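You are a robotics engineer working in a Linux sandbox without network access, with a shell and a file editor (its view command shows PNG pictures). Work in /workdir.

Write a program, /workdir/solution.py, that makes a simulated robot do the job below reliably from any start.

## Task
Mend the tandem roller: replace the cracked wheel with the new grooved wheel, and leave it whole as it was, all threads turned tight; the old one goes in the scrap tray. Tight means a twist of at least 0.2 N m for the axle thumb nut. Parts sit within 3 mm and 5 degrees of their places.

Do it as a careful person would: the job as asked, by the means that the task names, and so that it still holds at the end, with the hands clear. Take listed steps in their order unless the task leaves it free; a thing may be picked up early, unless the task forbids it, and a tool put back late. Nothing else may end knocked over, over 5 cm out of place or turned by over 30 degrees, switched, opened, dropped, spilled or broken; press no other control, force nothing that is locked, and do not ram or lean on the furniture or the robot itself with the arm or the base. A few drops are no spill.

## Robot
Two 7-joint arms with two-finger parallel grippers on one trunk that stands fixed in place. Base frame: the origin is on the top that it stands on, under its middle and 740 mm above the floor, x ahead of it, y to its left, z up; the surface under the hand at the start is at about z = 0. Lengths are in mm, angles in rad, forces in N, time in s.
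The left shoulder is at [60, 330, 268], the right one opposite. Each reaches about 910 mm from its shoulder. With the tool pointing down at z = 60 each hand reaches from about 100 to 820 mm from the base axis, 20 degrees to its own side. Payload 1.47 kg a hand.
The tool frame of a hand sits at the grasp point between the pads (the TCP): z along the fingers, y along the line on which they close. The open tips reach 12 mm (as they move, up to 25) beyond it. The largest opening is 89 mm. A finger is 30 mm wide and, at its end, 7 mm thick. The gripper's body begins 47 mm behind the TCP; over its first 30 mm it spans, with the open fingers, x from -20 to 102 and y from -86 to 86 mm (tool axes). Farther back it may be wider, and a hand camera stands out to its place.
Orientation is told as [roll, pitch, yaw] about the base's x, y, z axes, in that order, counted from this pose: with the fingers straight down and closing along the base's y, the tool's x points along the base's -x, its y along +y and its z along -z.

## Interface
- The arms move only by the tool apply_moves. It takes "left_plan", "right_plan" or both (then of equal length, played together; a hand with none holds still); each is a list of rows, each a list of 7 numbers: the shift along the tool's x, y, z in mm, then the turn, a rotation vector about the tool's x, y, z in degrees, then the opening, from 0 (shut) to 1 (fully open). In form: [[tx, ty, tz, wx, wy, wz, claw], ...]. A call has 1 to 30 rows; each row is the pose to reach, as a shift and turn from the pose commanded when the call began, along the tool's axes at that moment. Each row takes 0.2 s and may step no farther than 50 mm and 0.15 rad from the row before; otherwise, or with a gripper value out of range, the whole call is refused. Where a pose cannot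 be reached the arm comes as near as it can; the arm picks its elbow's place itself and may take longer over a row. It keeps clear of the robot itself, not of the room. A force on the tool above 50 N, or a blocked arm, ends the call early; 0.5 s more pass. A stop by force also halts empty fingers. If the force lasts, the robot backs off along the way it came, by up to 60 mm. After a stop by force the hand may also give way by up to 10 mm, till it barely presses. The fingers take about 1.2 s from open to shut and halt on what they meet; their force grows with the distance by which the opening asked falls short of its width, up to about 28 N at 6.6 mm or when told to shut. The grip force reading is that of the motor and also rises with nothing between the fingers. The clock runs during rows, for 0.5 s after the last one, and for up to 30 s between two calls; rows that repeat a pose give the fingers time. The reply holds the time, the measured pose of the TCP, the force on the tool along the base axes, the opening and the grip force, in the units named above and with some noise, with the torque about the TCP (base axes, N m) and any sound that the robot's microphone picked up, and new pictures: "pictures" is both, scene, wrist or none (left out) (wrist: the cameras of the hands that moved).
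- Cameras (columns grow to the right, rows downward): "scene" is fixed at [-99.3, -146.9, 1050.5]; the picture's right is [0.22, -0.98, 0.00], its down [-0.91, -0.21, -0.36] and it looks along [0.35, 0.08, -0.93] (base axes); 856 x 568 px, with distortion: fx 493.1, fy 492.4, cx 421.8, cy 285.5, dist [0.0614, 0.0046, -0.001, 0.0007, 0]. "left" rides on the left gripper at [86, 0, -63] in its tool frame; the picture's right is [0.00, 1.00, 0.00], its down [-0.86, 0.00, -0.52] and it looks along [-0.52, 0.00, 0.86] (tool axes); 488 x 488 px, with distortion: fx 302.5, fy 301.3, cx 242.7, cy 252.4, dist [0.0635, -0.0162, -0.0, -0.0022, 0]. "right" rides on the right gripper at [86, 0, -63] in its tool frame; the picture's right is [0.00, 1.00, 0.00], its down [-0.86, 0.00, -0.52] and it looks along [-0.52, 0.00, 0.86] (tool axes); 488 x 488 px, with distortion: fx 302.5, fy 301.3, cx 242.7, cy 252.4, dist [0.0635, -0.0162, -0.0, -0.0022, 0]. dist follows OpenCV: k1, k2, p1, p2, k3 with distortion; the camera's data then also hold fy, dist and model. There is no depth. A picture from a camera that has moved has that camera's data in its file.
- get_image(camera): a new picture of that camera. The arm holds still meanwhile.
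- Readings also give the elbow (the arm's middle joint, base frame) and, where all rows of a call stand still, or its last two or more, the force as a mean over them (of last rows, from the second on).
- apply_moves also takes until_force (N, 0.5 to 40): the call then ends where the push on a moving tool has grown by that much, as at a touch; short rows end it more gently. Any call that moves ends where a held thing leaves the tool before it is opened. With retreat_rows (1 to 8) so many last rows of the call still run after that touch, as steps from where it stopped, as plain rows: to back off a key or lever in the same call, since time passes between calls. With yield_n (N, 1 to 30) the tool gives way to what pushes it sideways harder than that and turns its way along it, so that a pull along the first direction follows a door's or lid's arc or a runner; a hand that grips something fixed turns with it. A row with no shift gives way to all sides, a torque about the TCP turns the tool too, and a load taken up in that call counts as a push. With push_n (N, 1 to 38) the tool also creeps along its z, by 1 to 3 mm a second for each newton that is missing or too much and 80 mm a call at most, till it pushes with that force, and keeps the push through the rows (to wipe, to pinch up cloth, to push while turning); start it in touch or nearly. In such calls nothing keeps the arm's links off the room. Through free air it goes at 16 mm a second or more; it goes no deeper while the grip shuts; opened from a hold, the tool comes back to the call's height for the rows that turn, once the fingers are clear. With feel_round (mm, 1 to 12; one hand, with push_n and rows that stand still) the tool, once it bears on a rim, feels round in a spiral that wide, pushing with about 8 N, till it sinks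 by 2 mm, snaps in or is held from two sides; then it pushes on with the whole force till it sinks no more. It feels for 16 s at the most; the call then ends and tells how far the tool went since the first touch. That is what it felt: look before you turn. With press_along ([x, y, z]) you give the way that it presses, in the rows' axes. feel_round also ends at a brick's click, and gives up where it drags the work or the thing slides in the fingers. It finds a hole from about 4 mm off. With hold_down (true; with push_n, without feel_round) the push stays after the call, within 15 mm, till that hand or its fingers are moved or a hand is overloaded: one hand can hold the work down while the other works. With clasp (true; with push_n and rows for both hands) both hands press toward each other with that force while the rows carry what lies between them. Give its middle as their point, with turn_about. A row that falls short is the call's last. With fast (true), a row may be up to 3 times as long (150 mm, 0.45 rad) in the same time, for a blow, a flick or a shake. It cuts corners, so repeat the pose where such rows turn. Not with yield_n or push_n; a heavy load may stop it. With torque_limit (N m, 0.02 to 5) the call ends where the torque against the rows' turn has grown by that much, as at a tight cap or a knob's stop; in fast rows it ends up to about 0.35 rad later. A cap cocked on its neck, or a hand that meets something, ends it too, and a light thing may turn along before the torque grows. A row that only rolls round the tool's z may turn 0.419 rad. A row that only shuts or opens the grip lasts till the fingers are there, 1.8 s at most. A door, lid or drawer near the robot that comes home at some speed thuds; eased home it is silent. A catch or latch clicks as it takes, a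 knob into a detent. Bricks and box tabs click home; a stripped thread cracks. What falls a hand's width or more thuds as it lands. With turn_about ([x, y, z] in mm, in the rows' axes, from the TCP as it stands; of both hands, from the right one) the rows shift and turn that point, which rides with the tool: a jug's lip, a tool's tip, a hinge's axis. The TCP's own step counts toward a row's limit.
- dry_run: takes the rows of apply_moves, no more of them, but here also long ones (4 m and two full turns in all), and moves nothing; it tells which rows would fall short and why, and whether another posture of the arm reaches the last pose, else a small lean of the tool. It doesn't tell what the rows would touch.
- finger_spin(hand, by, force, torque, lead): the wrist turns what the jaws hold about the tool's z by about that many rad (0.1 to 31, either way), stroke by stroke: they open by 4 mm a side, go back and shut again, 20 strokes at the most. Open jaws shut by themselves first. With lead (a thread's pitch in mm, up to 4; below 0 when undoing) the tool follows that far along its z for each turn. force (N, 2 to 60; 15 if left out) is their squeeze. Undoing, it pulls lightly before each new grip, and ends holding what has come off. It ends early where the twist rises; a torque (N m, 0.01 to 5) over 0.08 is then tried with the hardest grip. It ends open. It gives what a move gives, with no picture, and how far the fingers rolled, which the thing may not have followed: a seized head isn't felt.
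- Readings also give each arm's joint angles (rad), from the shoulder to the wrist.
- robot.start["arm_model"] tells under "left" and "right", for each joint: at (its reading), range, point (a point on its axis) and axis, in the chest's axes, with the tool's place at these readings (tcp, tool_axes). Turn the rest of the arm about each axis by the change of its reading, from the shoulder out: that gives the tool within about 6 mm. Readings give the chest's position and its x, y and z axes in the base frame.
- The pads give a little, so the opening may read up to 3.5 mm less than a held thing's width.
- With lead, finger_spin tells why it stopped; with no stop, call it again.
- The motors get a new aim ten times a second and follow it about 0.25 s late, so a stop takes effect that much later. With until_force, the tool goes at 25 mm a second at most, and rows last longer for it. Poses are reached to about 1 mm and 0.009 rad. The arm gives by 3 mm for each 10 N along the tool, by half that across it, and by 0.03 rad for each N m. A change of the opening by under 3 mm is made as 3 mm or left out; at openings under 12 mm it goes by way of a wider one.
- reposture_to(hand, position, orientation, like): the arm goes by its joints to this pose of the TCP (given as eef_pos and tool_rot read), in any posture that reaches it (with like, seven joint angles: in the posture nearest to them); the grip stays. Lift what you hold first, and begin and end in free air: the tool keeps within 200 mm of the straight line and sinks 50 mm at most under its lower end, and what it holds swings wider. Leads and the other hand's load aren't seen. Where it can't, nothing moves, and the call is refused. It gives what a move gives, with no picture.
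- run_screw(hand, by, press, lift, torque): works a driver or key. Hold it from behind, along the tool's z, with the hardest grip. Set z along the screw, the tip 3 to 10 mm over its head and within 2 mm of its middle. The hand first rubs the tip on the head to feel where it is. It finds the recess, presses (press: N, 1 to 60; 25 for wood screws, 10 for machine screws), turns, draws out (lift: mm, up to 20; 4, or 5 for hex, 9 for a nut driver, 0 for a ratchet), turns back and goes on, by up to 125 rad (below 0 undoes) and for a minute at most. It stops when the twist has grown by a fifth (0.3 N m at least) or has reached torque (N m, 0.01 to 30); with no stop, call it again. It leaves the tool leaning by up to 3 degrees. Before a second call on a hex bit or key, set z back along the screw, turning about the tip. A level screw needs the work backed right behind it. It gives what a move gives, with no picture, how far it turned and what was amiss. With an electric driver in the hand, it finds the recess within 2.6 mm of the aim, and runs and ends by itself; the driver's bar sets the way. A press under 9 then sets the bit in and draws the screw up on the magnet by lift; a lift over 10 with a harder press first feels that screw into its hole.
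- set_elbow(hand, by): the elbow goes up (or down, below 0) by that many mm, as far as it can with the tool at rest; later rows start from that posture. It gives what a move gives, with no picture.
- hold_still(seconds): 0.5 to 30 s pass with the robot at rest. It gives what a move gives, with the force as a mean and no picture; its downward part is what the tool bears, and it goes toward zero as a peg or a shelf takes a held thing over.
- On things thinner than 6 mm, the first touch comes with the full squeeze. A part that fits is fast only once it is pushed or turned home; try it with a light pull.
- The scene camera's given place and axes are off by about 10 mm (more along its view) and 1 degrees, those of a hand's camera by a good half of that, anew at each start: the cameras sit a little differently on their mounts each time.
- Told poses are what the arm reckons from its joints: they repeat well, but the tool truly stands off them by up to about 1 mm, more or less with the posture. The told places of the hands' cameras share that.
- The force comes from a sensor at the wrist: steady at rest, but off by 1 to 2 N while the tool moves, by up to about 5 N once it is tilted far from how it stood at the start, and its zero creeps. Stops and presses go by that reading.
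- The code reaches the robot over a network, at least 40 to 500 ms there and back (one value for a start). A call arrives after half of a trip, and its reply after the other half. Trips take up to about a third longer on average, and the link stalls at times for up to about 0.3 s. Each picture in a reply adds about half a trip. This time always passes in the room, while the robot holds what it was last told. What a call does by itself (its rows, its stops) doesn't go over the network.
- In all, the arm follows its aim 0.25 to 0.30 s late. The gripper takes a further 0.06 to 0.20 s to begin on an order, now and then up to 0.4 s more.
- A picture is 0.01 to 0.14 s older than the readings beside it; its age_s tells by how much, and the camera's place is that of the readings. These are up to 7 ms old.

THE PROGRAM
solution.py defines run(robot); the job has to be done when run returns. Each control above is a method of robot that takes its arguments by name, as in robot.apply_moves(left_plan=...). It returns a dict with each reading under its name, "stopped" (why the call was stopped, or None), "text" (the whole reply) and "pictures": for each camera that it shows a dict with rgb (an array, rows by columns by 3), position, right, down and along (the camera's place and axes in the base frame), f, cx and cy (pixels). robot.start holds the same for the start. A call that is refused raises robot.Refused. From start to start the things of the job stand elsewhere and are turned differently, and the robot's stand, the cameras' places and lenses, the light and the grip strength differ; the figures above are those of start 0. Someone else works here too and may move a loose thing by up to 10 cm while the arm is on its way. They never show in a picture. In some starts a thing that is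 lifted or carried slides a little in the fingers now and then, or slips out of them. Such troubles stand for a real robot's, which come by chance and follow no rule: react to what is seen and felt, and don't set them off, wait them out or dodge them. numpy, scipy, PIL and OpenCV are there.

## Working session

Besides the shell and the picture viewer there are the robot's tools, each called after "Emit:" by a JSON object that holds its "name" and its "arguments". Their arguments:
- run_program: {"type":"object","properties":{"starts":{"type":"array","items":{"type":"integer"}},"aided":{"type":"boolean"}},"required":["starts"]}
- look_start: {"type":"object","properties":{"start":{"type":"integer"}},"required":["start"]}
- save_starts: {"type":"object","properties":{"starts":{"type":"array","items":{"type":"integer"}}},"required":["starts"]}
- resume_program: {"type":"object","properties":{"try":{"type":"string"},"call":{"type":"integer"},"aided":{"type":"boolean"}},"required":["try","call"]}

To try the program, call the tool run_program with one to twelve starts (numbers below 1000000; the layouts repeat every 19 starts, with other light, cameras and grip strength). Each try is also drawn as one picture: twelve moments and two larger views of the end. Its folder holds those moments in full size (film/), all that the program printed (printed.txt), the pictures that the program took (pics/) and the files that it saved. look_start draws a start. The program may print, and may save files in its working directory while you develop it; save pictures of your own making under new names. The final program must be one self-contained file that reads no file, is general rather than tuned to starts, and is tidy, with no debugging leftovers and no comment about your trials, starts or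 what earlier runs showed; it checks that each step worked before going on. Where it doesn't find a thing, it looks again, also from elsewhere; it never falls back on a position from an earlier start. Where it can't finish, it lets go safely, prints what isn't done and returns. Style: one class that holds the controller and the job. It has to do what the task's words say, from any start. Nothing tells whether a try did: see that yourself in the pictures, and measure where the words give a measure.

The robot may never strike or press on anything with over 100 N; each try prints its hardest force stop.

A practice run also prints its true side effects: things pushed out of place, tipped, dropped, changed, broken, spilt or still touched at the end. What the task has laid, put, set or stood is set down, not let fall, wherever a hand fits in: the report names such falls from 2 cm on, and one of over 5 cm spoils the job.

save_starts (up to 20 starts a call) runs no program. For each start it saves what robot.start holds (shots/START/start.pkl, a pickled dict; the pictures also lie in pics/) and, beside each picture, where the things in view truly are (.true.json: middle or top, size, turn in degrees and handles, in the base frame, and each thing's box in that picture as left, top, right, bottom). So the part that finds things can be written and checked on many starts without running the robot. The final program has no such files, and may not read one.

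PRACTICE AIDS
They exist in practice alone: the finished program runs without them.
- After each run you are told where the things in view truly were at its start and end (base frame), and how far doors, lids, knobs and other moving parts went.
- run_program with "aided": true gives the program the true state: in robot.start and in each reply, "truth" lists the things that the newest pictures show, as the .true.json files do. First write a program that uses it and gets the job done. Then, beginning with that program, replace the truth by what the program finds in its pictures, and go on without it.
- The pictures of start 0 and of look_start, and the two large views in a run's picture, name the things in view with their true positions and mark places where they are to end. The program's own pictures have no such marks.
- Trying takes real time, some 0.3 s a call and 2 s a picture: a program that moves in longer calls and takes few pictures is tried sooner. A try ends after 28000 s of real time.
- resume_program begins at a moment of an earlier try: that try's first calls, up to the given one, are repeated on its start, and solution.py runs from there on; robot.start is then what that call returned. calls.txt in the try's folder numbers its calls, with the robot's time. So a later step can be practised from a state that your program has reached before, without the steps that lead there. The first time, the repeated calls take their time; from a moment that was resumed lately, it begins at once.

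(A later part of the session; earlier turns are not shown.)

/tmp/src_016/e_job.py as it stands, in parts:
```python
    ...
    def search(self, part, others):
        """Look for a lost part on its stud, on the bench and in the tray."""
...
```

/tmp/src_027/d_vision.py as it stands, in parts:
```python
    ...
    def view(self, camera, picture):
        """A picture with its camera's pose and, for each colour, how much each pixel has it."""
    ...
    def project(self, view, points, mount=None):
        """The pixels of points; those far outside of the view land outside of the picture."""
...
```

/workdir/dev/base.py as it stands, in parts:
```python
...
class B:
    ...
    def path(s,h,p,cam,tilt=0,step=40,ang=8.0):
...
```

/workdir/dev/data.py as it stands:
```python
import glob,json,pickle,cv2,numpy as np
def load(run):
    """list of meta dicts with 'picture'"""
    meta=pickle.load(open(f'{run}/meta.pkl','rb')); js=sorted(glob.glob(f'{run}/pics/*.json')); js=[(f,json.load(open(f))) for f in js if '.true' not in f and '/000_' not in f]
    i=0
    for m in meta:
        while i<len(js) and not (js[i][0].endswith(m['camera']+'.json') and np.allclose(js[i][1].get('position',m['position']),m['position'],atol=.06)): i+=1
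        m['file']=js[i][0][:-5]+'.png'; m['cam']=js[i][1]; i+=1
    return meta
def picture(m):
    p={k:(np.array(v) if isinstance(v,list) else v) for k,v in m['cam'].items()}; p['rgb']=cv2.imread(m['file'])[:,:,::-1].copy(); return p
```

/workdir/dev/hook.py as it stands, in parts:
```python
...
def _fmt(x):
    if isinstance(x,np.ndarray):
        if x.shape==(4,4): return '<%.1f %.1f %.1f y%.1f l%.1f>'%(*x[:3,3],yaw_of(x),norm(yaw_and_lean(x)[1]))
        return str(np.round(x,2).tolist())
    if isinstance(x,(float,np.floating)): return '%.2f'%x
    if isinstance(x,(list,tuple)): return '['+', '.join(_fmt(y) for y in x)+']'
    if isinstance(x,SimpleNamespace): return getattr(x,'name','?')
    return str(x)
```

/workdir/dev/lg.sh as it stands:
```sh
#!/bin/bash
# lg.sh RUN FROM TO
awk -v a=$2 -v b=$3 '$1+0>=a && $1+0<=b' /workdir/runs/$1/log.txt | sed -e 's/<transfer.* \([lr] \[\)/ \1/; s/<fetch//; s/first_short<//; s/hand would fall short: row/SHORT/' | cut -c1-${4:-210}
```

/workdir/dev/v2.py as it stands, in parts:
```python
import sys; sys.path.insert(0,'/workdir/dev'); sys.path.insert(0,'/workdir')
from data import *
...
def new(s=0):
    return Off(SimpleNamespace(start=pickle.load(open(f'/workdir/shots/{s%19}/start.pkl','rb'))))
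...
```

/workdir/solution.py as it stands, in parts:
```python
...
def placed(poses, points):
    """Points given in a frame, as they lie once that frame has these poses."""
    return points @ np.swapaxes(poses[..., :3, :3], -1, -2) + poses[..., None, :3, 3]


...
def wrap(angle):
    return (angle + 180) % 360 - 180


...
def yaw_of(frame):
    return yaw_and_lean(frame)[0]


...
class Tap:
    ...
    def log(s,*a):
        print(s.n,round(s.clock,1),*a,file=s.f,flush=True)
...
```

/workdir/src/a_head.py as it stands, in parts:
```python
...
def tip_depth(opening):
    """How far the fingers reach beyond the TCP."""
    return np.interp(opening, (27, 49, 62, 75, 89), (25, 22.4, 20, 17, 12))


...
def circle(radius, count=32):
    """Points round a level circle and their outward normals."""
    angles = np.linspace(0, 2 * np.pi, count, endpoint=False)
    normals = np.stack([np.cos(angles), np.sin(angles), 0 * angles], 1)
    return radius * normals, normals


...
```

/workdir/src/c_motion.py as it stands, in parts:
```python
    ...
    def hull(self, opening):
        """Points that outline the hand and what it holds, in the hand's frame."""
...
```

```bash
cd /workdir; cat > dev/tr.py <<'E'
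# trace of a run in the roller frame: RUN [from] [to]
import sys,re; sys.path.insert(0,'/workdir/dev')
from v2 import *
from solution import _fmt
run=sys.argv[1]; a=int(sys.argv[2]) if len(sys.argv)>2 else 0; b=int(sys.argv[3]) if len(sys.argv)>3 else 9999
meta=pickle.load(open(f'runs/{run}/meta.pkl','rb')); R=[x['spot']['roller'] for x in meta if 'spot' in x][0]; Y=yaw_of(R)
def loc(p): return placed(inv(R),np.array([p],float))[0]
def rel(m):
    p=loc([float(m.group(i)) for i in (1,2,3)]); return '<%.0f %.0f %.0f y%.0f l%.0f>'%(*p,wrap(float(m.group(4))-Y),float(m.group(5)))
def tru(m):
    p=loc(eval(m.group(2))); return '%s(%.0f %.0f %.0f y%.0f t%s)'%(m.group(1)[:4],*p,wrap(float(m.group(3))-Y),m.group(4))
for l in open(f'runs/{run}/log.txt'):
    w=l.split()
    if not w or not w[0].isdigit() or not a<=int(w[0])<=b: continue
    if re.search(r'## (located|odd|TROUBLE|hold|grip|gap)|REFUSED',l): print(w[0],re.sub(r'<(\S+) (\S+) (\S+) y(\S+) l(\S+)>',rel,' '.join(w[2:]))[:200])
    elif '## DROP' in l: print(w[0],' '.join(w[2:]))
    elif '## spot' in l: last=True; sp=w[-2]
    elif 'truth' in l and globals().get('last'): last=False; print('     m',sp,re.sub(r'(\w[\w ]{0,6})(\[[^]]*\])y(\S+)t(\d+)',tru,' '.join(w[3:]))[:150])
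    elif re.search(r'(feel<shove|close_on|feel<take)',l):
        m=re.search(r'(\[[^]]*\]) yaw (\S+) lean (\S+) F (\[[^]]*\]).* w (\S+)',l); print('    ',w[0],w[3][:16],np.round(loc(eval(m.group(1)))),'F',m.group(4),'w',m.group(5),'STOP' if 'stopped' in l else '')
E
python3 dev/tr.py 028_start14 215 500
```

```text
215 ## DROP cover <-2.1 -6.6 82.0 y-4.4 l0.0>
     m 1.52 carr(0 -44 14 y-0 t27)
230 ## located astray <-0 -41 10 y-0 l27>
231 ## odd [<3 -51 36 y-0 l27>] 60.00 6.28
     236 feel<take<step_w [  3. -52.  36.] F [0.3, -2.6, 1.8] w 60.0 
     241 jaws<close_on<ta [  6. -47.  47.] F [-4.0, 2.7, 25.1] w 21.2 
241 ## hold cover
     242 feel<take<step_w [  2. -52.  43.] F [0.1, -2.6, 1.6] w 0.0 STOP
     243 feel<take<step_w [  2. -52.  43.] F [0.0, -2.8, 1.5] w 0.0 
243 ## TROUBLE cover it left the fingers
     m 1.67 carr(2 -47 7 y-0 t8)
257 ## located astray <2 -46 3 y0 l10>
258 ## odd [<-2 -49 29 y-180 l10>] 51.00 33.12
     265 feel<take<step_w [ -1. -49.  30.] F [0.5, -1.2, 0.8] w 50.8 
     266 jaws<close_on<ta [ -2. -50.  29.] F [-0.2, -4.3, 1.4] w 46.0 
266 ## hold cover
     267 feel<take<step_w [ -2. -49.  83.] F [0.3, -1.3, -0.4] w 46.0 
     m 1.79 carr(120 -141 4 y-90 t0)
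286 ## located astray <120 -140 0 y-90 l0>
     291 feel<take<step_w [ 121. -140.   25.] F [0.6, -0.7, 0.3] w 74.1 
     292 jaws<close_on<ta [ 121. -140.   25.] F [0.2, -0.7, 0.5] w 46.0 
292 ## hold cover
     293 feel<take<step_w [ 120. -139.   82.] F [0.1, -0.8, -0.8] w 46.0 
297 ## TROUBLE cover it left the fingers
     m 1.85 carr(38 -108 4 y-27 t0)
311 ## located astray <38 -107 0 y-27 l0>
     316 feel<take<step_w [  38. -107.   25.] F [0.3, -0.5, 0.3] w 73.6 
     317 jaws<close_on<ta [  38. -107.   25.] F [-0.4, -1.1, 1.7] w 46.0 
317 ## hold cover
     318 feel<take<step_w [  38. -107.   43.] F [0.0, -0.8, 0.2] w 32.4 STOP
     319 feel<take<step_w [  38. -107.   43.] F [0.2, -0.8, 0.2] w 0.0 
319 ## TROUBLE cover it left the fingers
     m 1.80 carr(37 -108 4 y-26 t0)
333 ## located astray <37 -107 0 y-25 l0>
     338 feel<take<step_w [  37. -108.   25.] F [0.4, -0.5, 0.3] w 74.1 
     339 jaws<close_on<ta [  37. -108.   25.] F [-0.1, -0.5, 0.4] w 46.0 
339 ## hold cover
     340 feel<take<step_w [  37. -107.   81.] F [0.0, -0.7, -0.8] w 46.0 
     353 feel<take<step_w [   1. -100.   26.] F [0.1, -0.5, 0.5] w 74.3 
     358 jaws<close_on<ta [   1. -100.   26.] F [0.3, -0.6, 0.5] w 46.0 
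358 ## hold cover
     359 feel<take<step_w [  1. -99.  45.] F [0.0, -0.6, -0.8] w 46.0 
361 ## DROP cover <-4.4 -3.2 82.0 y-6.7 l0.0>
     m 1.79 carr(-12 -65 4 y2 t0)
     m 1.82 carr(-12 -65 4 y2 t0)
387 ## located astray <-12 -65 0 y3 l0>
     392 feel<take<step_w [-12. -65.  25.] F [0.1, -0.6, 0.4] w 58.0 
     393 jaws<close_on<ta [-12. -65.  25.] F [0.1, -0.6, 0.3] w 46.0 
393 ## hold cover
     394 feel<take<step_w [-13. -65.  82.] F [0.0, -0.6, -0.8] w 46.0 
     407 feel<take<step_w [   1. -100.   25.] F [0.2, -0.4, 0.4] w 74.3 
     409 jaws<close_on<ta [  0. -99.  24.] F [0.1, -0.7, 0.6] w 46.0 
409 ## hold cover
     410 feel<take<step_w [ -0. -99.  45.] F [0.1, -0.7, -0.9] w 46.0 
412 ## DROP cover <0.9 3.6 82.0 y0.1 l0.0>
     m 1.25 groo(39 0 13 y-1 t0) carr(0 10 41 y-0 t55) crac(-39 1 13 y-3 t0)
426 ## located astray <1 6 38 y0 l57>
427 ## odd [[[-0.0, -1.0, 0.0, 256.07], [1.0, -0.0, 0.0, -32.9], [0.0, 0.0, 1.0, 56.0], [0.0, 0.0, 0.0, 1.0]], [[-0.0, -1.0, 0.0, 268.32], [1.0, -0.0, 0.0, -32.86], [0.0, 0.0, 1.0, 56.0], [0.0, 0.0, 0.0, 
     430 feel<shove<appro [-93.  32.  56.] F [0.0, -0.6, 0.5] w 0.0 
     431 feel<shove<appro [-84.  31.  55.] F [-2.5, -0.3, 0.1] w 0.0 STOP
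     432 feel<shove<appro [-96.  31.  56.] F [0.2, -0.7, 0.2] w 0.0 
432 ## TROUBLE cover the hand cannot get at it
     m 1.31 spac(-38 -1 25 y-4 t1) groo(40 0 13 y-1 t1) spac(40 0 25 y-1 t1) carr(2 9 41 y-0 t56) crac(-38 -1 13 y-4 t1)
446 ## located astray <1 6 39 y-0 l57>
447 ## odd [[[-0.0, -1.0, 0.0, 256.9], [1.0, -0.0, 0.0, -55.2], [0.0, 0.0, 1.0, 75.5], [0.0, 0.0, 0.0, 1.0]], [[-0.0, -1.0, 0.0, 269.15], [1.0, -0.0, 0.0, -55.19], [0.0, 0.0, 1.0, 75.5], [0.0, 0.0, 0.0, 1
     450 feel<shove<appro [-92.   9.  76.] F [0.1, -0.6, 0.5] w 0.0 
     451 feel<shove<appro [-85.   9.  76.] F [-0.2, -1.0, 0.6] w 0.0 STOP
     452 feel<shove<appro [-97.  10.  76.] F [0.4, -0.7, 0.4] w 0.0 
452 ## TROUBLE cover the hand cannot get at it
     m 1.27 spac(-38 -1 25 y-4 t0) groo(40 0 13 y-1 t0) spac(40 0 25 y-1 t0) carr(2 9 41 y-0 t56) crac(-38 -1 13 y-4 t0)
466 ## located astray <1 6 39 y0 l57>
467 ## odd [[[0.0, 1.0, 0.0, 256.97], [-1.0, 0.0, 0.0, -55.07], [0.0, 0.0, 1.0, 75.5], [0.0, 0.0, 0.0, 1.0]], [[0.0, 1.0, 0.0, 269.22], [-1.0, 0.0, 0.0, -55.05], [0.0, 0.0, 1.0, 75.5], [0.0, 0.0, 0.0, 1.0
     470 feel<shove<appro [-92.  10.  76.] F [0.1, -0.8, 0.5] w 0.0 
     471 feel<shove<appro [-85.  10.  76.] F [-0.7, -1.0, 0.6] w 0.0 STOP
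     472 feel<shove<appro [-96.  10.  76.] F [0.2, -0.7, 0.4] w 0.0 
472 ## TROUBLE cover the hand cannot get at it
     m 1.22 groo(40 0 13 y-1 t0) carr(2 10 41 y-0 t55) crac(-38 -1 13 y-4 t0)
486 ## located astray <2 6 38 y0 l57>
487 ## odd [[[0.01, 1.0, 0.0, 257.26], [-1.0, 0.01, 0.0, -55.21], [0.0, 0.0, 1.0, 75.5], [0.0, 0.0, 0.0, 1.0]], [[0.01, 1.0, 0.0, 269.51], [-1.0, 0.01, 0.0, -55.13], [0.0, 0.0, 1.0, 75.5], [0.0, 0.0, 0.0,
     491 feel<shove<appro [-92.   9.  76.] F [0.2, -0.9, 0.4] w 0.0 
     492 feel<shove<appro [-84.  10.  76.] F [-0.8, -0.8, 0.7] w 0.0 STOP
     493 feel<shove<appro [-97.   9.  76.] F [0.4, -0.8, 0.1] w 0.0 
493 ## TROUBLE cover the hand cannot get at it
```

```bash
cd /workdir; python3 dev/tr.py 028_start2 340 760
```

```text
     m 1.76 carr(101 160 4 y-0 t0)
346 ## located astray <101 161 0 y0 l0>
     352 feel<take<step_w [102. 161.  25.] F [-0.5, 0.3, -0.4] w 74.1 
     353 jaws<close_on<ta [102. 161.  25.] F [-1.1, 0.4, 0.2] w 46.0 
353 ## hold cover
     354 feel<take<step_w [102. 161.  46.] F [-0.4, -0.4, -1.5] w 46.0 
356 ## DROP cover <-10.2 13.5 82.0 y7.4 l0.0>
     m 1.53 carr(-16 69 4 y-7 t0)
     m 1.58 carr(-16 69 4 y-7 t0)
383 ## located astray <-17 70 0 y-7 l0>
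384 ## odd [[[-0.99, -0.12, 0.0, 292.15], [0.12, -0.99, 0.0, 58.32], [0.0, 0.0, 1.0, 27.0], [0.0, 0.0, 0.0, 1.0]], [[-0.99, -0.12, 0.0, 282.55], [0.12, -0.99, 0.0, 50.71], [0.0, 0.0, 1.0, 27.0], [0.0, 0.0
     387 feel<shove<appro [ 42. 106.  27.] F [-0.7, 0.6, -0.6] w 0.0 
     388 feel<shove<appro [54. 93. 27.] F [0.0, -0.1, -0.9] w 0.0 STOP
     389 feel<shove<appro [ 46. 102.  27.] F [-0.8, 0.4, -0.7] w 0.0 
389 ## TROUBLE cover the hand cannot get at it
     m 1.47 carr(-16 66 4 y-10 t0)
403 ## located astray <-17 67 0 y-10 l0>
404 ## odd [[[-0.16, 0.99, 0.0, 253.35], [-0.99, -0.16, 0.0, 16.49], [0.0, 0.0, 1.0, 27.0], [0.0, 0.0, 0.0, 1.0]], [[-0.16, 0.99, 0.0, 263.29], [-0.99, -0.16, 0.0, 23.64], [0.0, 0.0, 1.0, 27.0], [0.0, 0.0
     407 feel<shove<appro [85. 67. 27.] F [-0.7, 0.2, -0.8] w 0.0 
     408 feel<shove<appro [ 56. 107.  27.] F [-0.7, 0.1, -0.4] w 0.0 
     409 feel<shove<appro [63. 97. 27.] F [-0.6, 0.5, -0.6] w 0.0 
409 ## TROUBLE cover the hand cannot get at it
     m 1.48 carr(-32 68 4 y-4 t0)
424 ## located astray <-33 69 0 y-4 l0>
425 ## odd [[[-1.0, -0.06, 0.0, 266.26], [0.06, -1.0, 0.0, 40.92], [0.0, 0.0, 1.0, 27.0], [0.0, 0.0, 0.0, 1.0]], [[-1.0, -0.06, 0.0, 275.42], [0.06, -1.0, 0.0, 49.06], [0.0, 0.0, 1.0, 27.0], [0.0, 0.0, 0.
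     429 feel<shove<appro [59. 80. 27.] F [-0.6, 0.4, -0.4] w 0.0 
     430 feel<shove<appro [ 28. 117.  27.] F [0.0, 0.2, -0.8] w 0.0 
     431 feel<shove<appro [ 36. 108.  27.] F [0.2, 0.4, -0.3] w 0.0 
431 ## TROUBLE cover the hand cannot get at it
     m 0.76 carr(-57 75 4 y7 t0)
     m 1.11 carr(-57 75 4 y7 t0)
     m 0.86 carr(-57 75 4 y7 t0)
     m 1.11 carr(-57 75 4 y7 t0)
     m 1.69 carr(-57 75 4 y7 t0)
500 ## located astray <-58 76 0 y7 l0>
501 ## odd [<-49 77 24 y7 l0>] 53.00 16.93
     506 feel<take<step_w [-49.  77.  24.] F [-0.6, 0.2, -0.5] w 52.8 
     507 jaws<close_on<ta [-49.  77.  24.] F [-0.4, 0.2, 0.9] w 46.0 
507 ## hold cover
     508 feel<take<step_w [-49.  77.  81.] F [-0.1, -0.1, -2.3] w 46.0 
     521 feel<take<step_w [101. 163.  25.] F [-0.2, 0.2, -0.5] w 74.5 
     522 jaws<close_on<ta [101. 163.  25.] F [-0.2, 0.6, -0.9] w 46.0 
522 ## hold cover
     523 feel<take<step_w [101. 164.  45.] F [-0.6, -0.1, -1.7] w 46.0 
525 ## DROP cover <6.1 45.1 82.0 y-5.5 l0.0>
     m 0.73 carr(11 55 8 y-1 t10)
     m 1.25 carr(11 55 8 y-1 t10)
     m 1.37 carr(11 55 8 y-1 t10)
565 ## located astray <11 55 3 y-2 l10>
566 ## odd [[[1.0, 0.02, 0.0, 256.95], [-0.02, 1.0, 0.0, -2.28], [0.0, 0.0, 1.0, 27.0], [0.0, 0.0, 0.0, 1.0]], [[1.0, 0.02, 0.0, 265.81], [-0.02, 1.0, 0.0, 6.18], [0.0, 0.0, 1.0, 27.0], [0.0, 0.0, 0.0, 1.
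     569 feel<shove<appro [103.  71.  27.] F [0.0, 0.2, -0.3] w 0.0 
     570 feel<shove<appro [ 69. 106.  27.] F [-0.3, 0.2, -1.3] w 0.0 
     571 feel<shove<appro [78. 97. 27.] F [-0.4, 0.3, -0.9] w 0.0 
571 ## TROUBLE cover the hand cannot get at it
     m 1.48 carr(-15 61 7 y4 t2)
586 ## located astray <-16 61 3 y4 l3>
587 ## odd [[[-1.0, 0.07, 0.0, 276.09], [-0.07, -1.0, 0.0, 24.38], [0.0, 0.0, 1.0, 27.0], [0.0, 0.0, 0.0, 1.0]], [[-1.0, 0.07, 0.0, 275.19], [-0.07, -1.0, 0.0, 36.6], [0.0, 0.0, 1.0, 27.0], [0.0, 0.0, 0.0
     590 feel<shove<appro [76. 90. 28.] F [0.0, 0.3, -0.6] w 0.0 
     591 feel<shove<appro [51. 88. 27.] F [0.3, -1.4, -1.6] w 0.0 STOP
     592 feel<shove<appro [62. 89. 27.] F [0.0, 0.6, -1.0] w 0.0 
592 ## TROUBLE cover the hand cannot get at it
     m 1.49 carr(-33 58 8 y5 t4)
608 ## located astray <-34 59 3 y6 l4>
609 ## odd [[[0.99, -0.1, 0.0, 271.55], [0.1, 0.99, 0.0, 45.32], [0.0, 0.0, 1.0, 27.0], [0.0, 0.0, 0.0, 1.0]], [[0.99, -0.1, 0.0, 279.26], [0.1, 0.99, 0.0, 54.84], [0.0, 0.0, 1.0, 27.0], [0.0, 0.0, 0.0, 1
     612 feel<shove<appro [55. 86. 27.] F [-0.2, -0.3, -0.8] w 0.0 
     613 feel<shove<appro [49. 95. 29.] F [0.6, -2.5, -1.5] w 0.0 STOP
     614 feel<shove<appro [58. 87. 29.] F [0.7, 0.1, -0.5] w 0.0 
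614 ## TROUBLE cover the hand cannot get at it
     m 1.56 carr(-34 60 8 y8 t3)
629 ## located astray <-35 60 3 y8 l4>
630 ## odd [[[-0.99, 0.15, 0.0, 277.18], [-0.15, -0.99, 0.0, 46.96], [0.0, 0.0, 1.0, 27.0], [0.0, 0.0, 0.0, 1.0]], [[-0.99, 0.15, 0.0, 284.44], [-0.15, -0.99, 0.0, 56.82], [0.0, 0.0, 1.0, 27.0], [0.0, 0.0
     633 feel<shove<appro [54. 91. 27.] F [0.1, 0.2, -0.5] w 0.0 
     634 feel<shove<appro [ 46. 101.  29.] F [0.6, -1.2, -1.3] w 0.0 STOP
     635 feel<shove<appro [56. 93. 29.] F [-0.3, 0.3, -0.5] w 0.0 
635 ## TROUBLE cover the hand cannot get at it
     m 1.60 carr(-34 61 8 y10 t3)
650 ## located astray <-35 62 3 y10 l4>
651 ## odd [[[0.18, 0.98, 0.0, 279.2], [-0.98, 0.18, 0.0, 159.19], [0.0, 0.0, 1.0, 27.0], [0.0, 0.0, 0.0, 1.0]], [[0.18, 0.98, 0.0, 273.63], [-0.98, 0.18, 0.0, 163.0], [0.0, 0.0, 1.0, 27.0], [0.0, 0.0, 0.
     654 feel<shove<appro [-58.  94.  27.] F [1.0, -0.2, 0.3] w 0.0 
     655 feel<shove<appro [-59.  91.  27.] F [0.0, -0.1, -0.4] w 0.0 STOP
     656 feel<shove<appro [-55.  97.  27.] F [0.2, 0.0, -0.5] w 0.0 
656 ## TROUBLE cover the hand cannot get at it
     m 1.31 carr(-32 53 8 y1 t3)
672 ## located astray <-34 54 3 y1 l3>
673 ## odd [[[1.0, -0.02, 0.0, 258.42], [0.02, 1.0, 0.0, 42.51], [0.0, 0.0, 1.0, 27.0], [0.0, 0.0, 0.0, 1.0]], [[1.0, -0.02, 0.0, 266.91], [0.02, 1.0, 0.0, 51.34], [0.0, 0.0, 1.0, 27.0], [0.0, 0.0, 0.0, 1
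     676 feel<shove<appro [58. 72. 27.] F [0.1, -0.3, -0.5] w 0.0 
     677 feel<shove<appro [ 23. 106.  27.] F [0.1, -0.6, -0.3] w 0.0 
     678 feel<shove<appro [32. 97. 27.] F [-0.2, -0.5, -0.4] w 0.0 
678 ## TROUBLE cover the hand cannot get at it
     m 1.61 carr(-59 59 8 y11 t6)
694 ## located astray <-60 59 3 y12 l7>
695 ## odd [[[-0.98, 0.2, 0.0, 290.61], [-0.2, -0.98, 0.0, 76.07], [0.0, 0.0, 1.0, 27.0], [0.0, 0.0, 0.0, 1.0]], [[-0.98, 0.2, 0.0, 280.36], [-0.2, -0.98, 0.0, 82.78], [0.0, 0.0, 1.0, 27.0], [0.0, 0.0, 0.
     698 feel<shove<appro [ 25. 105.  27.] F [-0.1, 0.0, -0.5] w 0.0 
     699 feel<shove<appro [-2. 64. 27.] F [-0.1, -0.5, 0.4] w 0.0 
     700 feel<shove<appro [ 5. 74. 26.] F [-0.4, 0.1, -0.4] w 0.0 
700 ## TROUBLE cover the hand cannot get at it
     m 1.53 carr(-94 54 8 y4 t11)
715 ## located astray <-95 54 3 y3 l11>
718 ## odd [[[-0.06, -1.0, 0.0, 203.74], [1.0, -0.06, 0.0, 210.38], [0.0, 0.0, 1.0, 33.0], [0.0, 0.0, 0.0, 1.0]], [[-0.06, -1.0, 0.0, 211.82], [1.0, -0.06, 0.0, 219.58], [0.0, 0.0, 1.0, 33.0], [0.0, 0.0, 
     721 feel<shove<appro [-110.   19.   88.] F [-0.1, -0.1, -0.5] w 0.0 
     722 feel<shove<appro [-110.   19.   88.] F [-0.1, -0.1, -0.5] w 0.0 
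722 REFUSED apply_moves feel<shove<approach<take row 1 steps farther than a row can; nothing moved
722 ## TROUBLE cover a move was refused (row 1 steps farther than a row can; nothing moved)
     m 1.58 carr(-94 54 8 y4 t11)
737 ## located astray <-95 54 4 y4 l11>
738 ## odd [[[-0.07, -1.0, 0.0, 203.36], [1.0, -0.07, 0.0, 210.03], [0.0, 0.0, 1.0, 33.0], [0.0, 0.0, 0.0, 1.0]], [[-0.07, -1.0, 0.0, 211.38], [1.0, -0.07, 0.0, 219.29], [0.0, 0.0, 1.0, 33.0], [0.0, 0.0, 
     743 feel<shove<appro [-109.   19.   89.] F [0.1, -0.3, -0.2] w 0.0 
     744 feel<shove<appro [-109.   19.   89.] F [0.1, -0.3, -0.3] w 0.0 
744 REFUSED apply_moves feel<shove<approach<take row 1 steps farther than a row can; nothing moved
744 ## TROUBLE cover a move was refused (row 1 steps farther than a row can; nothing moved)
     m 1.56 carr(-94 54 8 y4 t11)
759 ## located astray <-95 54 3 y4 l11>
```

```bash
cd /workdir; sed -i 's/if isinstance(x,np.ndarray):/if isinstance(x,np.ndarray) and x.ndim==3: return _fmt([x[0],x[-1]])\n    if isinstance(x,np.ndarray):/' dev/hook.py; python3 dev/tr.py 028_start12 215 800 | grep -v "## odd \[\[\[" | cut -c1-110
```

```text
     219 feel<take<step_w [ -1. -99.  25.] F [-0.1, -0.1, -0.5] w 74.4 
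     220 jaws<close_on<ta [ -1. -99.  25.] F [0.0, 0.0, 0.2] w 46.0 
220 ## hold cover
     221 feel<take<step_w [ -1. -99.  45.] F [0.2, 0.0, -1.7] w 46.0 
223 ## DROP cover <6.2 41.9 82.0 y4.2 l0.0>
     m 1.70 carr(1 59 8 y1 t9)
237 ## located astray <1 59 3 y1 l9>
     242 feel<shove<appro [-92.  81.  27.] F [0.1, -0.2, -0.2] w 0.0 
     243 feel<shove<appro [-53.  81.  26.] F [-1.1, 0.1, -0.2] w 0.0 STOP
     244 feel<shove<appro [-64.  81.  26.] F [0.0, 0.0, -0.6] w 0.0 
244 ## TROUBLE cover the hand cannot get at it
     m 1.65 carr(33 59 8 y-1 t7)
258 ## located astray <34 59 3 y-1 l8>
     263 feel<shove<appro [-58.  57.  33.] F [0.0, 0.0, -0.4] w 0.0 
     264 feel<shove<appro [-52.  67.  32.] F [-1.6, 0.4, -0.1] w 0.0 STOP
     265 feel<shove<appro [-61.  58.  32.] F [0.1, 0.3, -0.4] w 0.0 
265 ## TROUBLE cover the hand cannot get at it
     m 1.77 carr(34 60 8 y-3 t6)
280 ## located astray <34 60 3 y-3 l7>
     285 feel<shove<appro [126.  51.  29.] F [-1.3, -0.3, 3.8] w 0.0 
     286 feel<shove<appro [121.  56.  29.] F [-0.7, 1.2, 2.1] w 0.0 STOP
     287 feel<shove<appro [130.  46.  28.] F [-0.9, 1.5, 2.7] w 0.0 
287 ## TROUBLE cover the hand cannot get at it
     m 1.76 carr(33 62 8 y-8 t4)
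301 ## located astray <33 62 3 y-8 l5>
302 ## odd [<-12 70 27 y172 l5>] 51.00 44.91
     306 feel<take<step_w [-11.  71.  41.] F [-0.3, 0.0, 0.7] w 50.8 STOP
306 ## TROUBLE cover the fingers met something on the way down
     m 1.74 carr(33 62 8 y-8 t4)
319 ## located astray <33 62 3 y-8 l5>
320 ## odd [<-12 70 27 y-8 l5>] 51.00 46.57
     324 feel<take<step_w [-11.  70.  42.] F [0.1, -0.4, 0.5] w 50.8 STOP
324 ## TROUBLE cover the fingers met something on the way down
     m 1.73 carr(33 62 8 y-8 t4)
337 ## located astray <33 62 3 y-8 l5>
     342 feel<shove<appro [124.  45.  30.] F [-0.7, 0.3, 3.8] w 0.0 
     343 feel<shove<appro [111.  61.  28.] F [-1.5, 0.8, 2.9] w 0.0 STOP
     344 feel<shove<appro [118.  54.  29.] F [-2.5, 2.2, 5.6] w 0.0 
344 ## TROUBLE cover the hand cannot get at it
     m 0.62 carr(24 64 8 y-7 t3)
     m 1.50 carr(24 64 8 y-7 t3)
     m 1.81 carr(24 64 8 y-7 t3)
382 ## located astray <25 65 3 y-7 l3>
383 ## odd [<-20 71 25 y173 l0>] 51.15 43.36
     388 feel<take<step_w [-20.  70.  24.] F [0.7, 0.9, -0.5] w 50.8 
     389 jaws<close_on<ta [-21.  70.  24.] F [-0.1, -0.1, -0.4] w 46.0 
389 ## hold cover
     390 feel<take<step_w [-20.  70.  78.] F [-0.5, -0.2, -1.7] w 46.0 
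     m 1.79 carr(-121 -140 4 y90 t0)
410 ## located astray <-121 -140 0 y91 l0>
     415 feel<take<step_w [-121. -139.   26.] F [0.0, 0.1, -0.5] w 73.7 
     416 jaws<close_on<ta [-121. -139.   25.] F [-0.2, 0.0, -0.2] w 46.0 
416 ## hold cover
     417 feel<take<step_w [-120. -139.   82.] F [0.0, 0.2, -1.7] w 46.0 
421 ## TROUBLE cover it left the fingers
     m 1.75 carr(-87 -128 4 y68 t0)
435 ## located astray <-87 -128 0 y68 l0>
     440 feel<take<step_w [ -87. -128.   25.] F [-0.1, -0.3, -0.4] w 73.7 
     441 jaws<close_on<ta [ -87. -128.   25.] F [-0.9, 0.3, 0.9] w 46.0 
441 ## hold cover
     442 feel<take<step_w [ -87. -128.   81.] F [-0.1, -0.3, -1.8] w 46.0 
     455 feel<take<step_w [  -0. -100.   25.] F [0.3, -0.2, -0.5] w 74.4 
     456 jaws<close_on<ta [ -0. -99.  25.] F [-0.1, -0.3, -0.7] w 46.0 
456 ## hold cover
     457 feel<take<step_w [  -0. -100.   45.] F [-0.3, -0.2, -1.8] w 46.0 
459 ## DROP cover <-7.9 -47.9 82.0 y-6.6 l0.0>
     m 1.82 carr(-11 -51 7 y-4 t2)
473 ## located astray <-11 -50 3 y-4 l2>
474 ## odd [<-1 -51 29 y-4 l2>] 53.00 18.20
     480 feel<take<step_w [ -1. -52.  28.] F [-0.2, -0.4, -0.4] w 52.8 
     482 jaws<close_on<ta [ -1. -51.  28.] F [-1.0, -0.5, 1.7] w 46.0 
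482 ## hold cover
     483 feel<take<step_w [ -2. -51.  83.] F [-0.1, -0.3, -1.9] w 46.0 
     m 1.78 carr(1 -101 4 y-0 t0)
502 ## located astray <1 -100 0 y-0 l0>
     509 feel<take<step_w [   1. -100.   24.] F [-0.2, -0.4, -0.6] w 73.9 
     512 jaws<close_on<ta [   1. -100.   25.] F [-0.1, -0.6, 0.2] w 46.0 
512 ## hold cover
     513 feel<take<step_w [   0. -100.   45.] F [-0.2, -0.3, -1.5] w 46.0 
515 ## DROP cover <-8.2 40.5 82.0 y1.1 l0.0>
     m 1.57 carr(-10 49 18 y-0 t40)
529 ## located astray <-9 47 14 y0 l41>
     533 feel<shove<appro [-4. 17. 56.] F [-0.3, -0.3, -0.2] w 0.0 
     534 feel<shove<appro [-39.  52.  56.] F [-0.1, -0.4, -0.5] w 0.0 
     535 feel<shove<appro [-31.  43.  55.] F [-0.4, -0.2, -0.4] w 0.0 
535 ## TROUBLE cover the hand cannot get at it
     m 1.55 carr(-10 57 8 y-0 t10)
549 ## located astray <-10 57 3 y0 l10>
     555 feel<shove<appro [82. 75. 27.] F [-0.3, -0.4, -0.5] w 0.0 
     556 feel<shove<appro [ 47. 110.  26.] F [0.4, 0.0, -0.6] w 0.0 
     557 feel<shove<appro [ 56. 100.  26.] F [-0.2, -0.3, -0.6] w 0.0 
557 ## TROUBLE cover the hand cannot get at it
     m 1.75 carr(-35 62 8 y10 t3)
571 ## located astray <-35 61 3 y10 l4>
572 ## odd [<10 70 26 y10 l4>] 51.00 44.43
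     576 feel<take<step_w [10. 71. 27.] F [0.3, 1.8, 0.9] w 50.4 
     578 jaws<close_on<ta [10. 69. 26.] F [0.0, -0.4, -0.4] w 46.4 
578 ## hold cover
     579 feel<take<step_w [10. 70. 80.] F [-0.1, -0.4, -1.9] w 46.4 
     m 1.82 carr(1 -100 4 y-0 t0)
598 ## located astray <1 -99 0 y-1 l0>
     604 feel<take<step_w [  1. -99.  25.] F [-0.2, -0.4, -0.6] w 73.7 
     605 jaws<close_on<ta [  1. -99.  25.] F [-0.2, -0.5, -0.6] w 46.0 
605 ## hold cover
     606 feel<take<step_w [   1. -100.   45.] F [-0.3, -0.3, -1.7] w 46.0 
608 ## DROP cover <-8.8 44.8 82.0 y3.1 l0.0>
     m 1.62 carr(-9 58 8 y-0 t9)
622 ## located astray <-9 58 3 y-1 l9>
     627 feel<shove<appro [85. 80. 26.] F [-0.3, -0.6, -0.5] w 0.0 
     628 feel<shove<appro [53. 80. 28.] F [1.0, -0.2, -0.8] w 0.0 STOP
     629 feel<shove<appro [65. 81. 27.] F [-0.3, -0.8, -0.5] w 0.0 
629 ## TROUBLE cover the hand cannot get at it
     m 1.62 carr(-33 58 8 y1 t5)
643 ## located astray <-33 57 3 y1 l6>
     649 feel<shove<appro [58. 75. 27.] F [0.0, -0.4, -0.2] w 0.0 
     650 feel<shove<appro [51. 87. 29.] F [1.3, 0.0, -0.9] w 0.0 STOP
     651 feel<shove<appro [60. 78. 29.] F [-0.2, -0.4, -0.4] w 0.0 
651 ## TROUBLE cover the hand cannot get at it
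     m 1.72 carr(-34 59 8 y4 t4)
665 ## located astray <-34 59 3 y3 l5>
     671 feel<shove<appro [57. 81. 27.] F [-0.3, -0.6, -0.3] w 0.0 
     672 feel<shove<appro [50. 90. 29.] F [2.6, 0.1, -0.9] w 0.0 STOP
     673 feel<shove<appro [58. 81. 27.] F [-0.3, -0.5, -0.6] w 0.0 
673 ## TROUBLE cover the hand cannot get at it
     m 1.68 carr(-35 58 8 y3 t3)
687 ## located astray <-35 58 3 y3 l3>
     693 feel<shove<appro [57. 79. 27.] F [-0.4, -0.6, -0.6] w 0.0 
     694 feel<shove<appro [ 19. 113.  27.] F [-0.2, -0.5, -0.5] w 0.0 
     695 feel<shove<appro [ 29. 104.  26.] F [-0.4, -0.2, -0.4] w 0.0 
695 ## TROUBLE cover the hand cannot get at it
     m 1.82 carr(-60 61 8 y14 t6)
709 ## located astray <-60 60 4 y15 l7>
710 ## odd [<-16 74 28 y15 l7>] 53.00 28.89
     716 feel<take<step_w [-16.  74.  28.] F [-0.3, -0.8, -0.5] w 52.8 
     720 jaws<close_on<ta [-16.  74.  28.] F [0.0, -0.5, -0.7] w 46.0 
720 ## hold cover
     721 feel<take<step_w [-16.  74.  81.] F [-0.3, -0.8, -1.7] w 46.0 
     m 1.75 carr(-0 -101 4 y-0 t0)
740 ## located astray <-0 -100 0 y-0 l0>
     747 feel<take<step_w [  -0. -101.   25.] F [-0.5, -0.6, -0.4] w 73.7 
     750 jaws<close_on<ta [  0. -99.  25.] F [-0.9, -0.7, -0.1] w 46.0 
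750 ## hold cover
     751 feel<take<step_w [  -1. -100.   45.] F [-0.3, -0.7, -2.0] w 46.0 
753 ## DROP cover <-5.6 52.0 82.0 y5.9 l0.0>
     m 1.81 carr(-13 64 7 y-3 t8)
767 ## located astray <-13 64 0 y-2 l0>
     773 feel<shove<appro [80. 77. 27.] F [-0.3, -0.8, -0.6] w 0.0 
     774 feel<shove<appro [ 46. 114.  28.] F [0.0, -0.5, -0.5] w 0.0 
     775 feel<shove<appro [ 55. 104.  27.] F [-0.6, -0.5, -0.7] w 0.0 
775 ## TROUBLE cover the hand cannot get at it
     m 1.86 carr(-39 70 7 y6 t7)
789 ## located astray <-38 69 2 y6 l8>
790 ## odd [<6 77 28 y6 l8>] 60.00 15.49
     795 feel<take<step_w [ 6. 77. 28.] F [-0.3, -0.8, -0.4] w 60.1 
     796 jaws<close_on<ta [ 6. 77. 28.] F [-0.2, -0.7, -0.6] w 46.0 
796 ## hold cover
     797 feel<take<step_w [ 6. 77. 82.] F [-0.5, -0.9, -2.0] w 46.0 
```

```bash
cd /workdir; python3 dev/tr.py 028_start6 480 640 | grep -v "## odd \[\[\[" | cut -c1-110;  python3 dev/tr.py 028_start37 215 470 | grep -v "## odd \[\[\[" | cut -c1-110; dev/lg.sh 028_start37 345 352 250
```

```text
     480 jaws<close_on<ta [   2. -101.   25.] F [0.6, 0.6, 0.2] w 46.0 
480 ## hold cover
     481 feel<take<step_w [   2. -101.   45.] F [-0.1, 0.5, -1.1] w 46.0 
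483 ## DROP cover <-11.9 21.1 82.0 y-6.7 l0.0>
     m 1.64 carr(-12 68 7 y0 t7)
497 ## located astray <-11 67 3 y0 l8>
498 ## odd [<-8 70 30 y0 l8>] 53.00 17.62
     504 feel<take<step_w [-8. 70. 39.] F [-0.3, 0.6, 0.7] w 53.2 STOP
504 ## TROUBLE cover the fingers met something on the way down
     m 1.82 carr(-12 68 7 y0 t7)
517 ## located astray <-11 67 0 y1 l0>
518 ## odd [<34 68 24 y1 l0>] 51.00 43.73
     522 feel<take<step_w [34. 67. 45.] F [-0.3, -0.1, 1.0] w 51.2 STOP
522 ## TROUBLE cover the fingers met something on the way down
     m 1.82 carr(-12 68 7 y0 t7)
535 ## located astray <-11 67 0 y0 l0>
     541 feel<shove<appro [83. 67. 27.] F [-0.3, 0.6, -0.1] w 0.0 
     542 feel<shove<appro [34. 68. 28.] F [0.1, 0.5, -0.1] w 0.0 
     543 feel<shove<appro [46. 67. 27.] F [0.1, 0.5, -0.5] w 0.0 
543 ## TROUBLE cover the hand cannot get at it
     m 1.73 carr(-59 69 7 y0 t7)
557 ## located astray <-58 68 0 y-1 l0>
558 ## odd [<-49 68 24 y-1 l0>] 51.00 32.92
     562 feel<take<step_w [-49.  68.  45.] F [0.0, -0.2, 0.6] w 51.2 STOP
562 ## TROUBLE cover the fingers met something on the way down
     m 1.83 carr(-59 69 7 y0 t7)
575 ## located astray <-58 68 0 y-0 l0>
576 ## odd [<-49 68 24 y180 l0>] 51.00 34.73
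     582 feel<take<step_w [-49.  69.  45.] F [0.1, 0.4, 0.6] w 51.2 STOP
582 ## TROUBLE cover the fingers met something on the way down
     m 1.86 carr(-59 69 7 y0 t7)
595 ## located astray <-58 68 0 y-0 l0>
     599 feel<shove<appro [-151.   42.   28.] F [0.1, 0.7, 1.8] w 0.0 
     600 feel<shove<appro [-116.   76.   26.] F [0.0, 0.3, -0.1] w 0.0 
     601 feel<shove<appro [-124.   68.   26.] F [0.0, 0.5, -0.1] w 0.0 
601 ## TROUBLE cover the hand cannot get at it
     m 1.79 carr(-28 75 4 y-8 t0)
615 ## located astray <-27 74 0 y-8 l0>
616 ## odd [<-24 74 24 y-8 l0>] 53.00 15.12
     621 feel<take<step_w [-24.  74.  25.] F [0.5, 0.4, -0.4] w 52.8 
     622 jaws<close_on<ta [-24.  74.  24.] F [0.0, 0.4, -0.1] w 46.0 
622 ## hold cover
     623 feel<take<step_w [-24.  74.  81.] F [0.5, 0.1, -1.5] w 46.0 
     636 feel<take<step_w [  1. -99.  25.] F [0.2, 0.6, -0.2] w 74.5 
     637 jaws<close_on<ta [  1. -99.  25.] F [0.1, 0.6, -0.2] w 46.0 
637 ## hold cover
     638 feel<take<step_w [   1. -100.   45.] F [0.6, 0.3, -1.8] w 46.0 
640 ## DROP cover <11.8 -44.5 82.0 y-2.8 l0.0>
     217 jaws<close_on<re [39.  0. 65.] F [-1.1, -0.8, 0.4] w 26.7 
     221 jaws<close_on<re [39.  0. 65.] F [-0.3, -0.7, 0.6] w 26.1 
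     225 jaws<close_on<re [40.  1. 66.] F [-1.1, -1.4, 0.8] w 26.7 
     229 jaws<close_on<re [40.  1. 66.] F [-0.7, -0.6, 0.8] w 26.7 
     233 jaws<close_on<re [40.  1. 67.] F [-0.7, -0.7, 0.7] w 26.1 
     237 jaws<close_on<re [40.  0. 68.] F [0.0, -0.7, 0.6] w 26.7 
     242 jaws<close_on<re [40.  1. 68.] F [-1.0, -1.5, 0.9] w 26.7 
     247 jaws<close_on<re [40.  1. 69.] F [0.3, -0.3, 0.6] w 26.1 
     251 jaws<close_on<re [40.  0. 69.] F [0.1, -0.8, 0.3] w 26.7 
     255 jaws<close_on<re [40.  1. 69.] F [0.4, -0.5, 0.6] w 26.7 
     259 jaws<close_on<re [40.  1. 70.] F [-1.0, -1.1, 0.4] w 26.1 
     263 jaws<close_on<re [40.  1. 71.] F [0.0, -0.9, 0.9] w 26.7 
265 ## hold thumb nut
     266 feel<take<step_w [40.  1. 84.] F [0.8, -0.2, 0.1] w 26.7 
     280 feel<take<step_w [ 1.  9. 55.] F [0.8, -0.4, 0.6] w 58.8 
     281 jaws<close_on<ta [ 1.  9. 54.] F [0.5, -0.2, 0.6] w 45.9 
281 ## hold cover
     282 feel<take<step_w [ 0.  9. 82.] F [0.9, -0.2, -0.8] w 45.9 
     297 feel<take<step_w [ 98. 160.  25.] F [0.8, -0.3, 0.5] w 74.4 
     298 jaws<close_on<ta [ 98. 160.  25.] F [0.5, -0.2, 0.5] w 45.9 
298 ## hold cover
     299 feel<take<step_w [ 98. 160.  45.] F [0.4, -0.1, -0.8] w 45.9 
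301 ## DROP cover <-5.5 -30.7 82.0 y175.1 l0.0>
     m 1.27 carr(-7 -43 14 y-2 t28)
341 ## located astray <-8 -40 12 y-1 l29>
351 ## TROUBLE cover the hand cannot get at it
     365 feel<shove<appro [ 84. -17.  36.] F [0.6, -0.3, 0.1] w 0.0 
     366 feel<shove<appro [ 48. -51.  36.] F [0.8, -0.3, 0.4] w 0.0 
     367 feel<shove<appro [ 58. -42.  36.] F [0.6, -0.3, 0.4] w 0.0 
367 ## TROUBLE cover the hand cannot get at it
     m 1.22 carr(-38 -48 8 y-18 t3)
404 ## located astray <-39 -47 4 y-18 l2>
432 ## TROUBLE cover the hand cannot get at it
461 ## TROUBLE cover the hand cannot get at it
345 433.8 dry route<cheapest<odd_grasp right SHORT 15, 16, 17, 18 (row 15: the arm would meet the other arm; short by 37.0 mm and 0.07 rad; no clear posture reaches the last pose from here)
346 433.8 dry route<cheapest<shove right SHORT 8, 9, 10, 11, 12, 13, 14, 15, 16, 17, 18, 19, 20, 21, 22, 23 (row 8: the arm would meet the other arm; short by 6.0 mm and 0.087 rad; no clear posture reaches the last
347 433.8 dry route<cheapest<shove right SHORT 18, 19, 20, 21 (row 18: the arm would meet the robot's body; short by 8.0 mm and 0.0 rad; no clear posture reaches the last pose from here)
348 433.8 dry route<cheapest<shove right SHORT 5, 6, 7, 8, 9, 10, 11, 12, 13, 14, 15, 16, 17, 18, 19, 20, 21 (row 5: the arm would meet the other arm; short by 10.0 mm and 0.227 rad; no clear posture reaches the la
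349 433.8 dry route<cheapest<shove right SHORT 27 (row 27: the arm would meet the robot's body; short by 11.0 mm and 0.0 rad; no clear posture reaches the last pose from here)
350 433.8 dry route<cheapest<shove right SHORT 12 (row 12: the arm would meet the robot's body; short by 11.0 mm and 0.0 rad; no clear posture reaches the last pose from here)
351 433.8 dry route<cheapest<shove right SHORT 24 (row 24: the arm would meet the robot's body; short by 11.0 mm and 0.0 rad; no clear posture reaches the last pose from here)
351 433.8 ## TROUBLE cover the hand cannot get at it
352 442.1 apply_ jaws<back_off r [156.3, 256.8, 264.9] yaw -34.1 lean 0.5 F [0.6, -0.4, 0.1] Tz 0.0 w 88.8 g 0.1 q [1.8, 0.5, -0.5, 1.4, 0.2, 1.4, 1.9] head pan, tilt: [0.805, 1.159]
```

```bash
cd /workdir; cat > dev/v13.py <<'E'
# the fingers' profile, rectified on planes x=const of the hand frame
import sys; sys.path.insert(0,'/workdir/dev')
from v2 import *
run=sys.argv[1]; meta=load('runs/'+run); m=new(int(run.split('start')[1])); A=[]
x=[x for x in meta if x['n']>=int(sys.argv[2])][0]; p=picture(x); view=m.view(x['camera'],p); m.mount=x['mount']; print(x['opening'],tip_depth(x['opening']))
k=7; y,z=np.meshgrid(np.arange(10,70,1/k),np.arange(50,-30,-1/k))
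for X in (15,8,0):
    P=placed(x['hand'],np.stack([0*y+X,y,z],-1).reshape(-1,3)); px=m.project(view,P).reshape(*y.shape,2).astype('f4')
    im=cv2.remap(p['rgb'][:,:,::-1].copy(),px,None,cv2.INTER_CUBIC); im=(255*(im/255.)**.5).astype('u1')
    for q in m.hull(x['opening']):
        if q[0]==0 and q[1]>0: cv2.circle(im,(int((q[1]-10)*k),int((50-q[2])*k)),3,(255,0,255),-1)
    A.append(im)
cv2.imwrite('v/a.png',np.hstack(A+[cv2.resize(p['rgb'][:,:,::-1],(560,560))]))
E
grep -n "look<approach" runs/028_start6/log.txt | head; python3 dev/v13.py 028_start6 212
```

```text
89:85 95.4 pic right look<look<approach<take
143:135 201.0 pic right look<look<approach<take
201:189 305.3 pic right look<look<approach<take
223:207 329.2 pic right look<look<approach<take
315:280 455.6 pic right look<look<approach<take
385:336 542.5 pic right look<look<approach<take
492:422 691.1 pic right look<look<approach<take
561:477 778.2 pic right look<look<approach<take
759:634 1049.6 pic right look<look<approach<take
88.9 12.035714285714285
```

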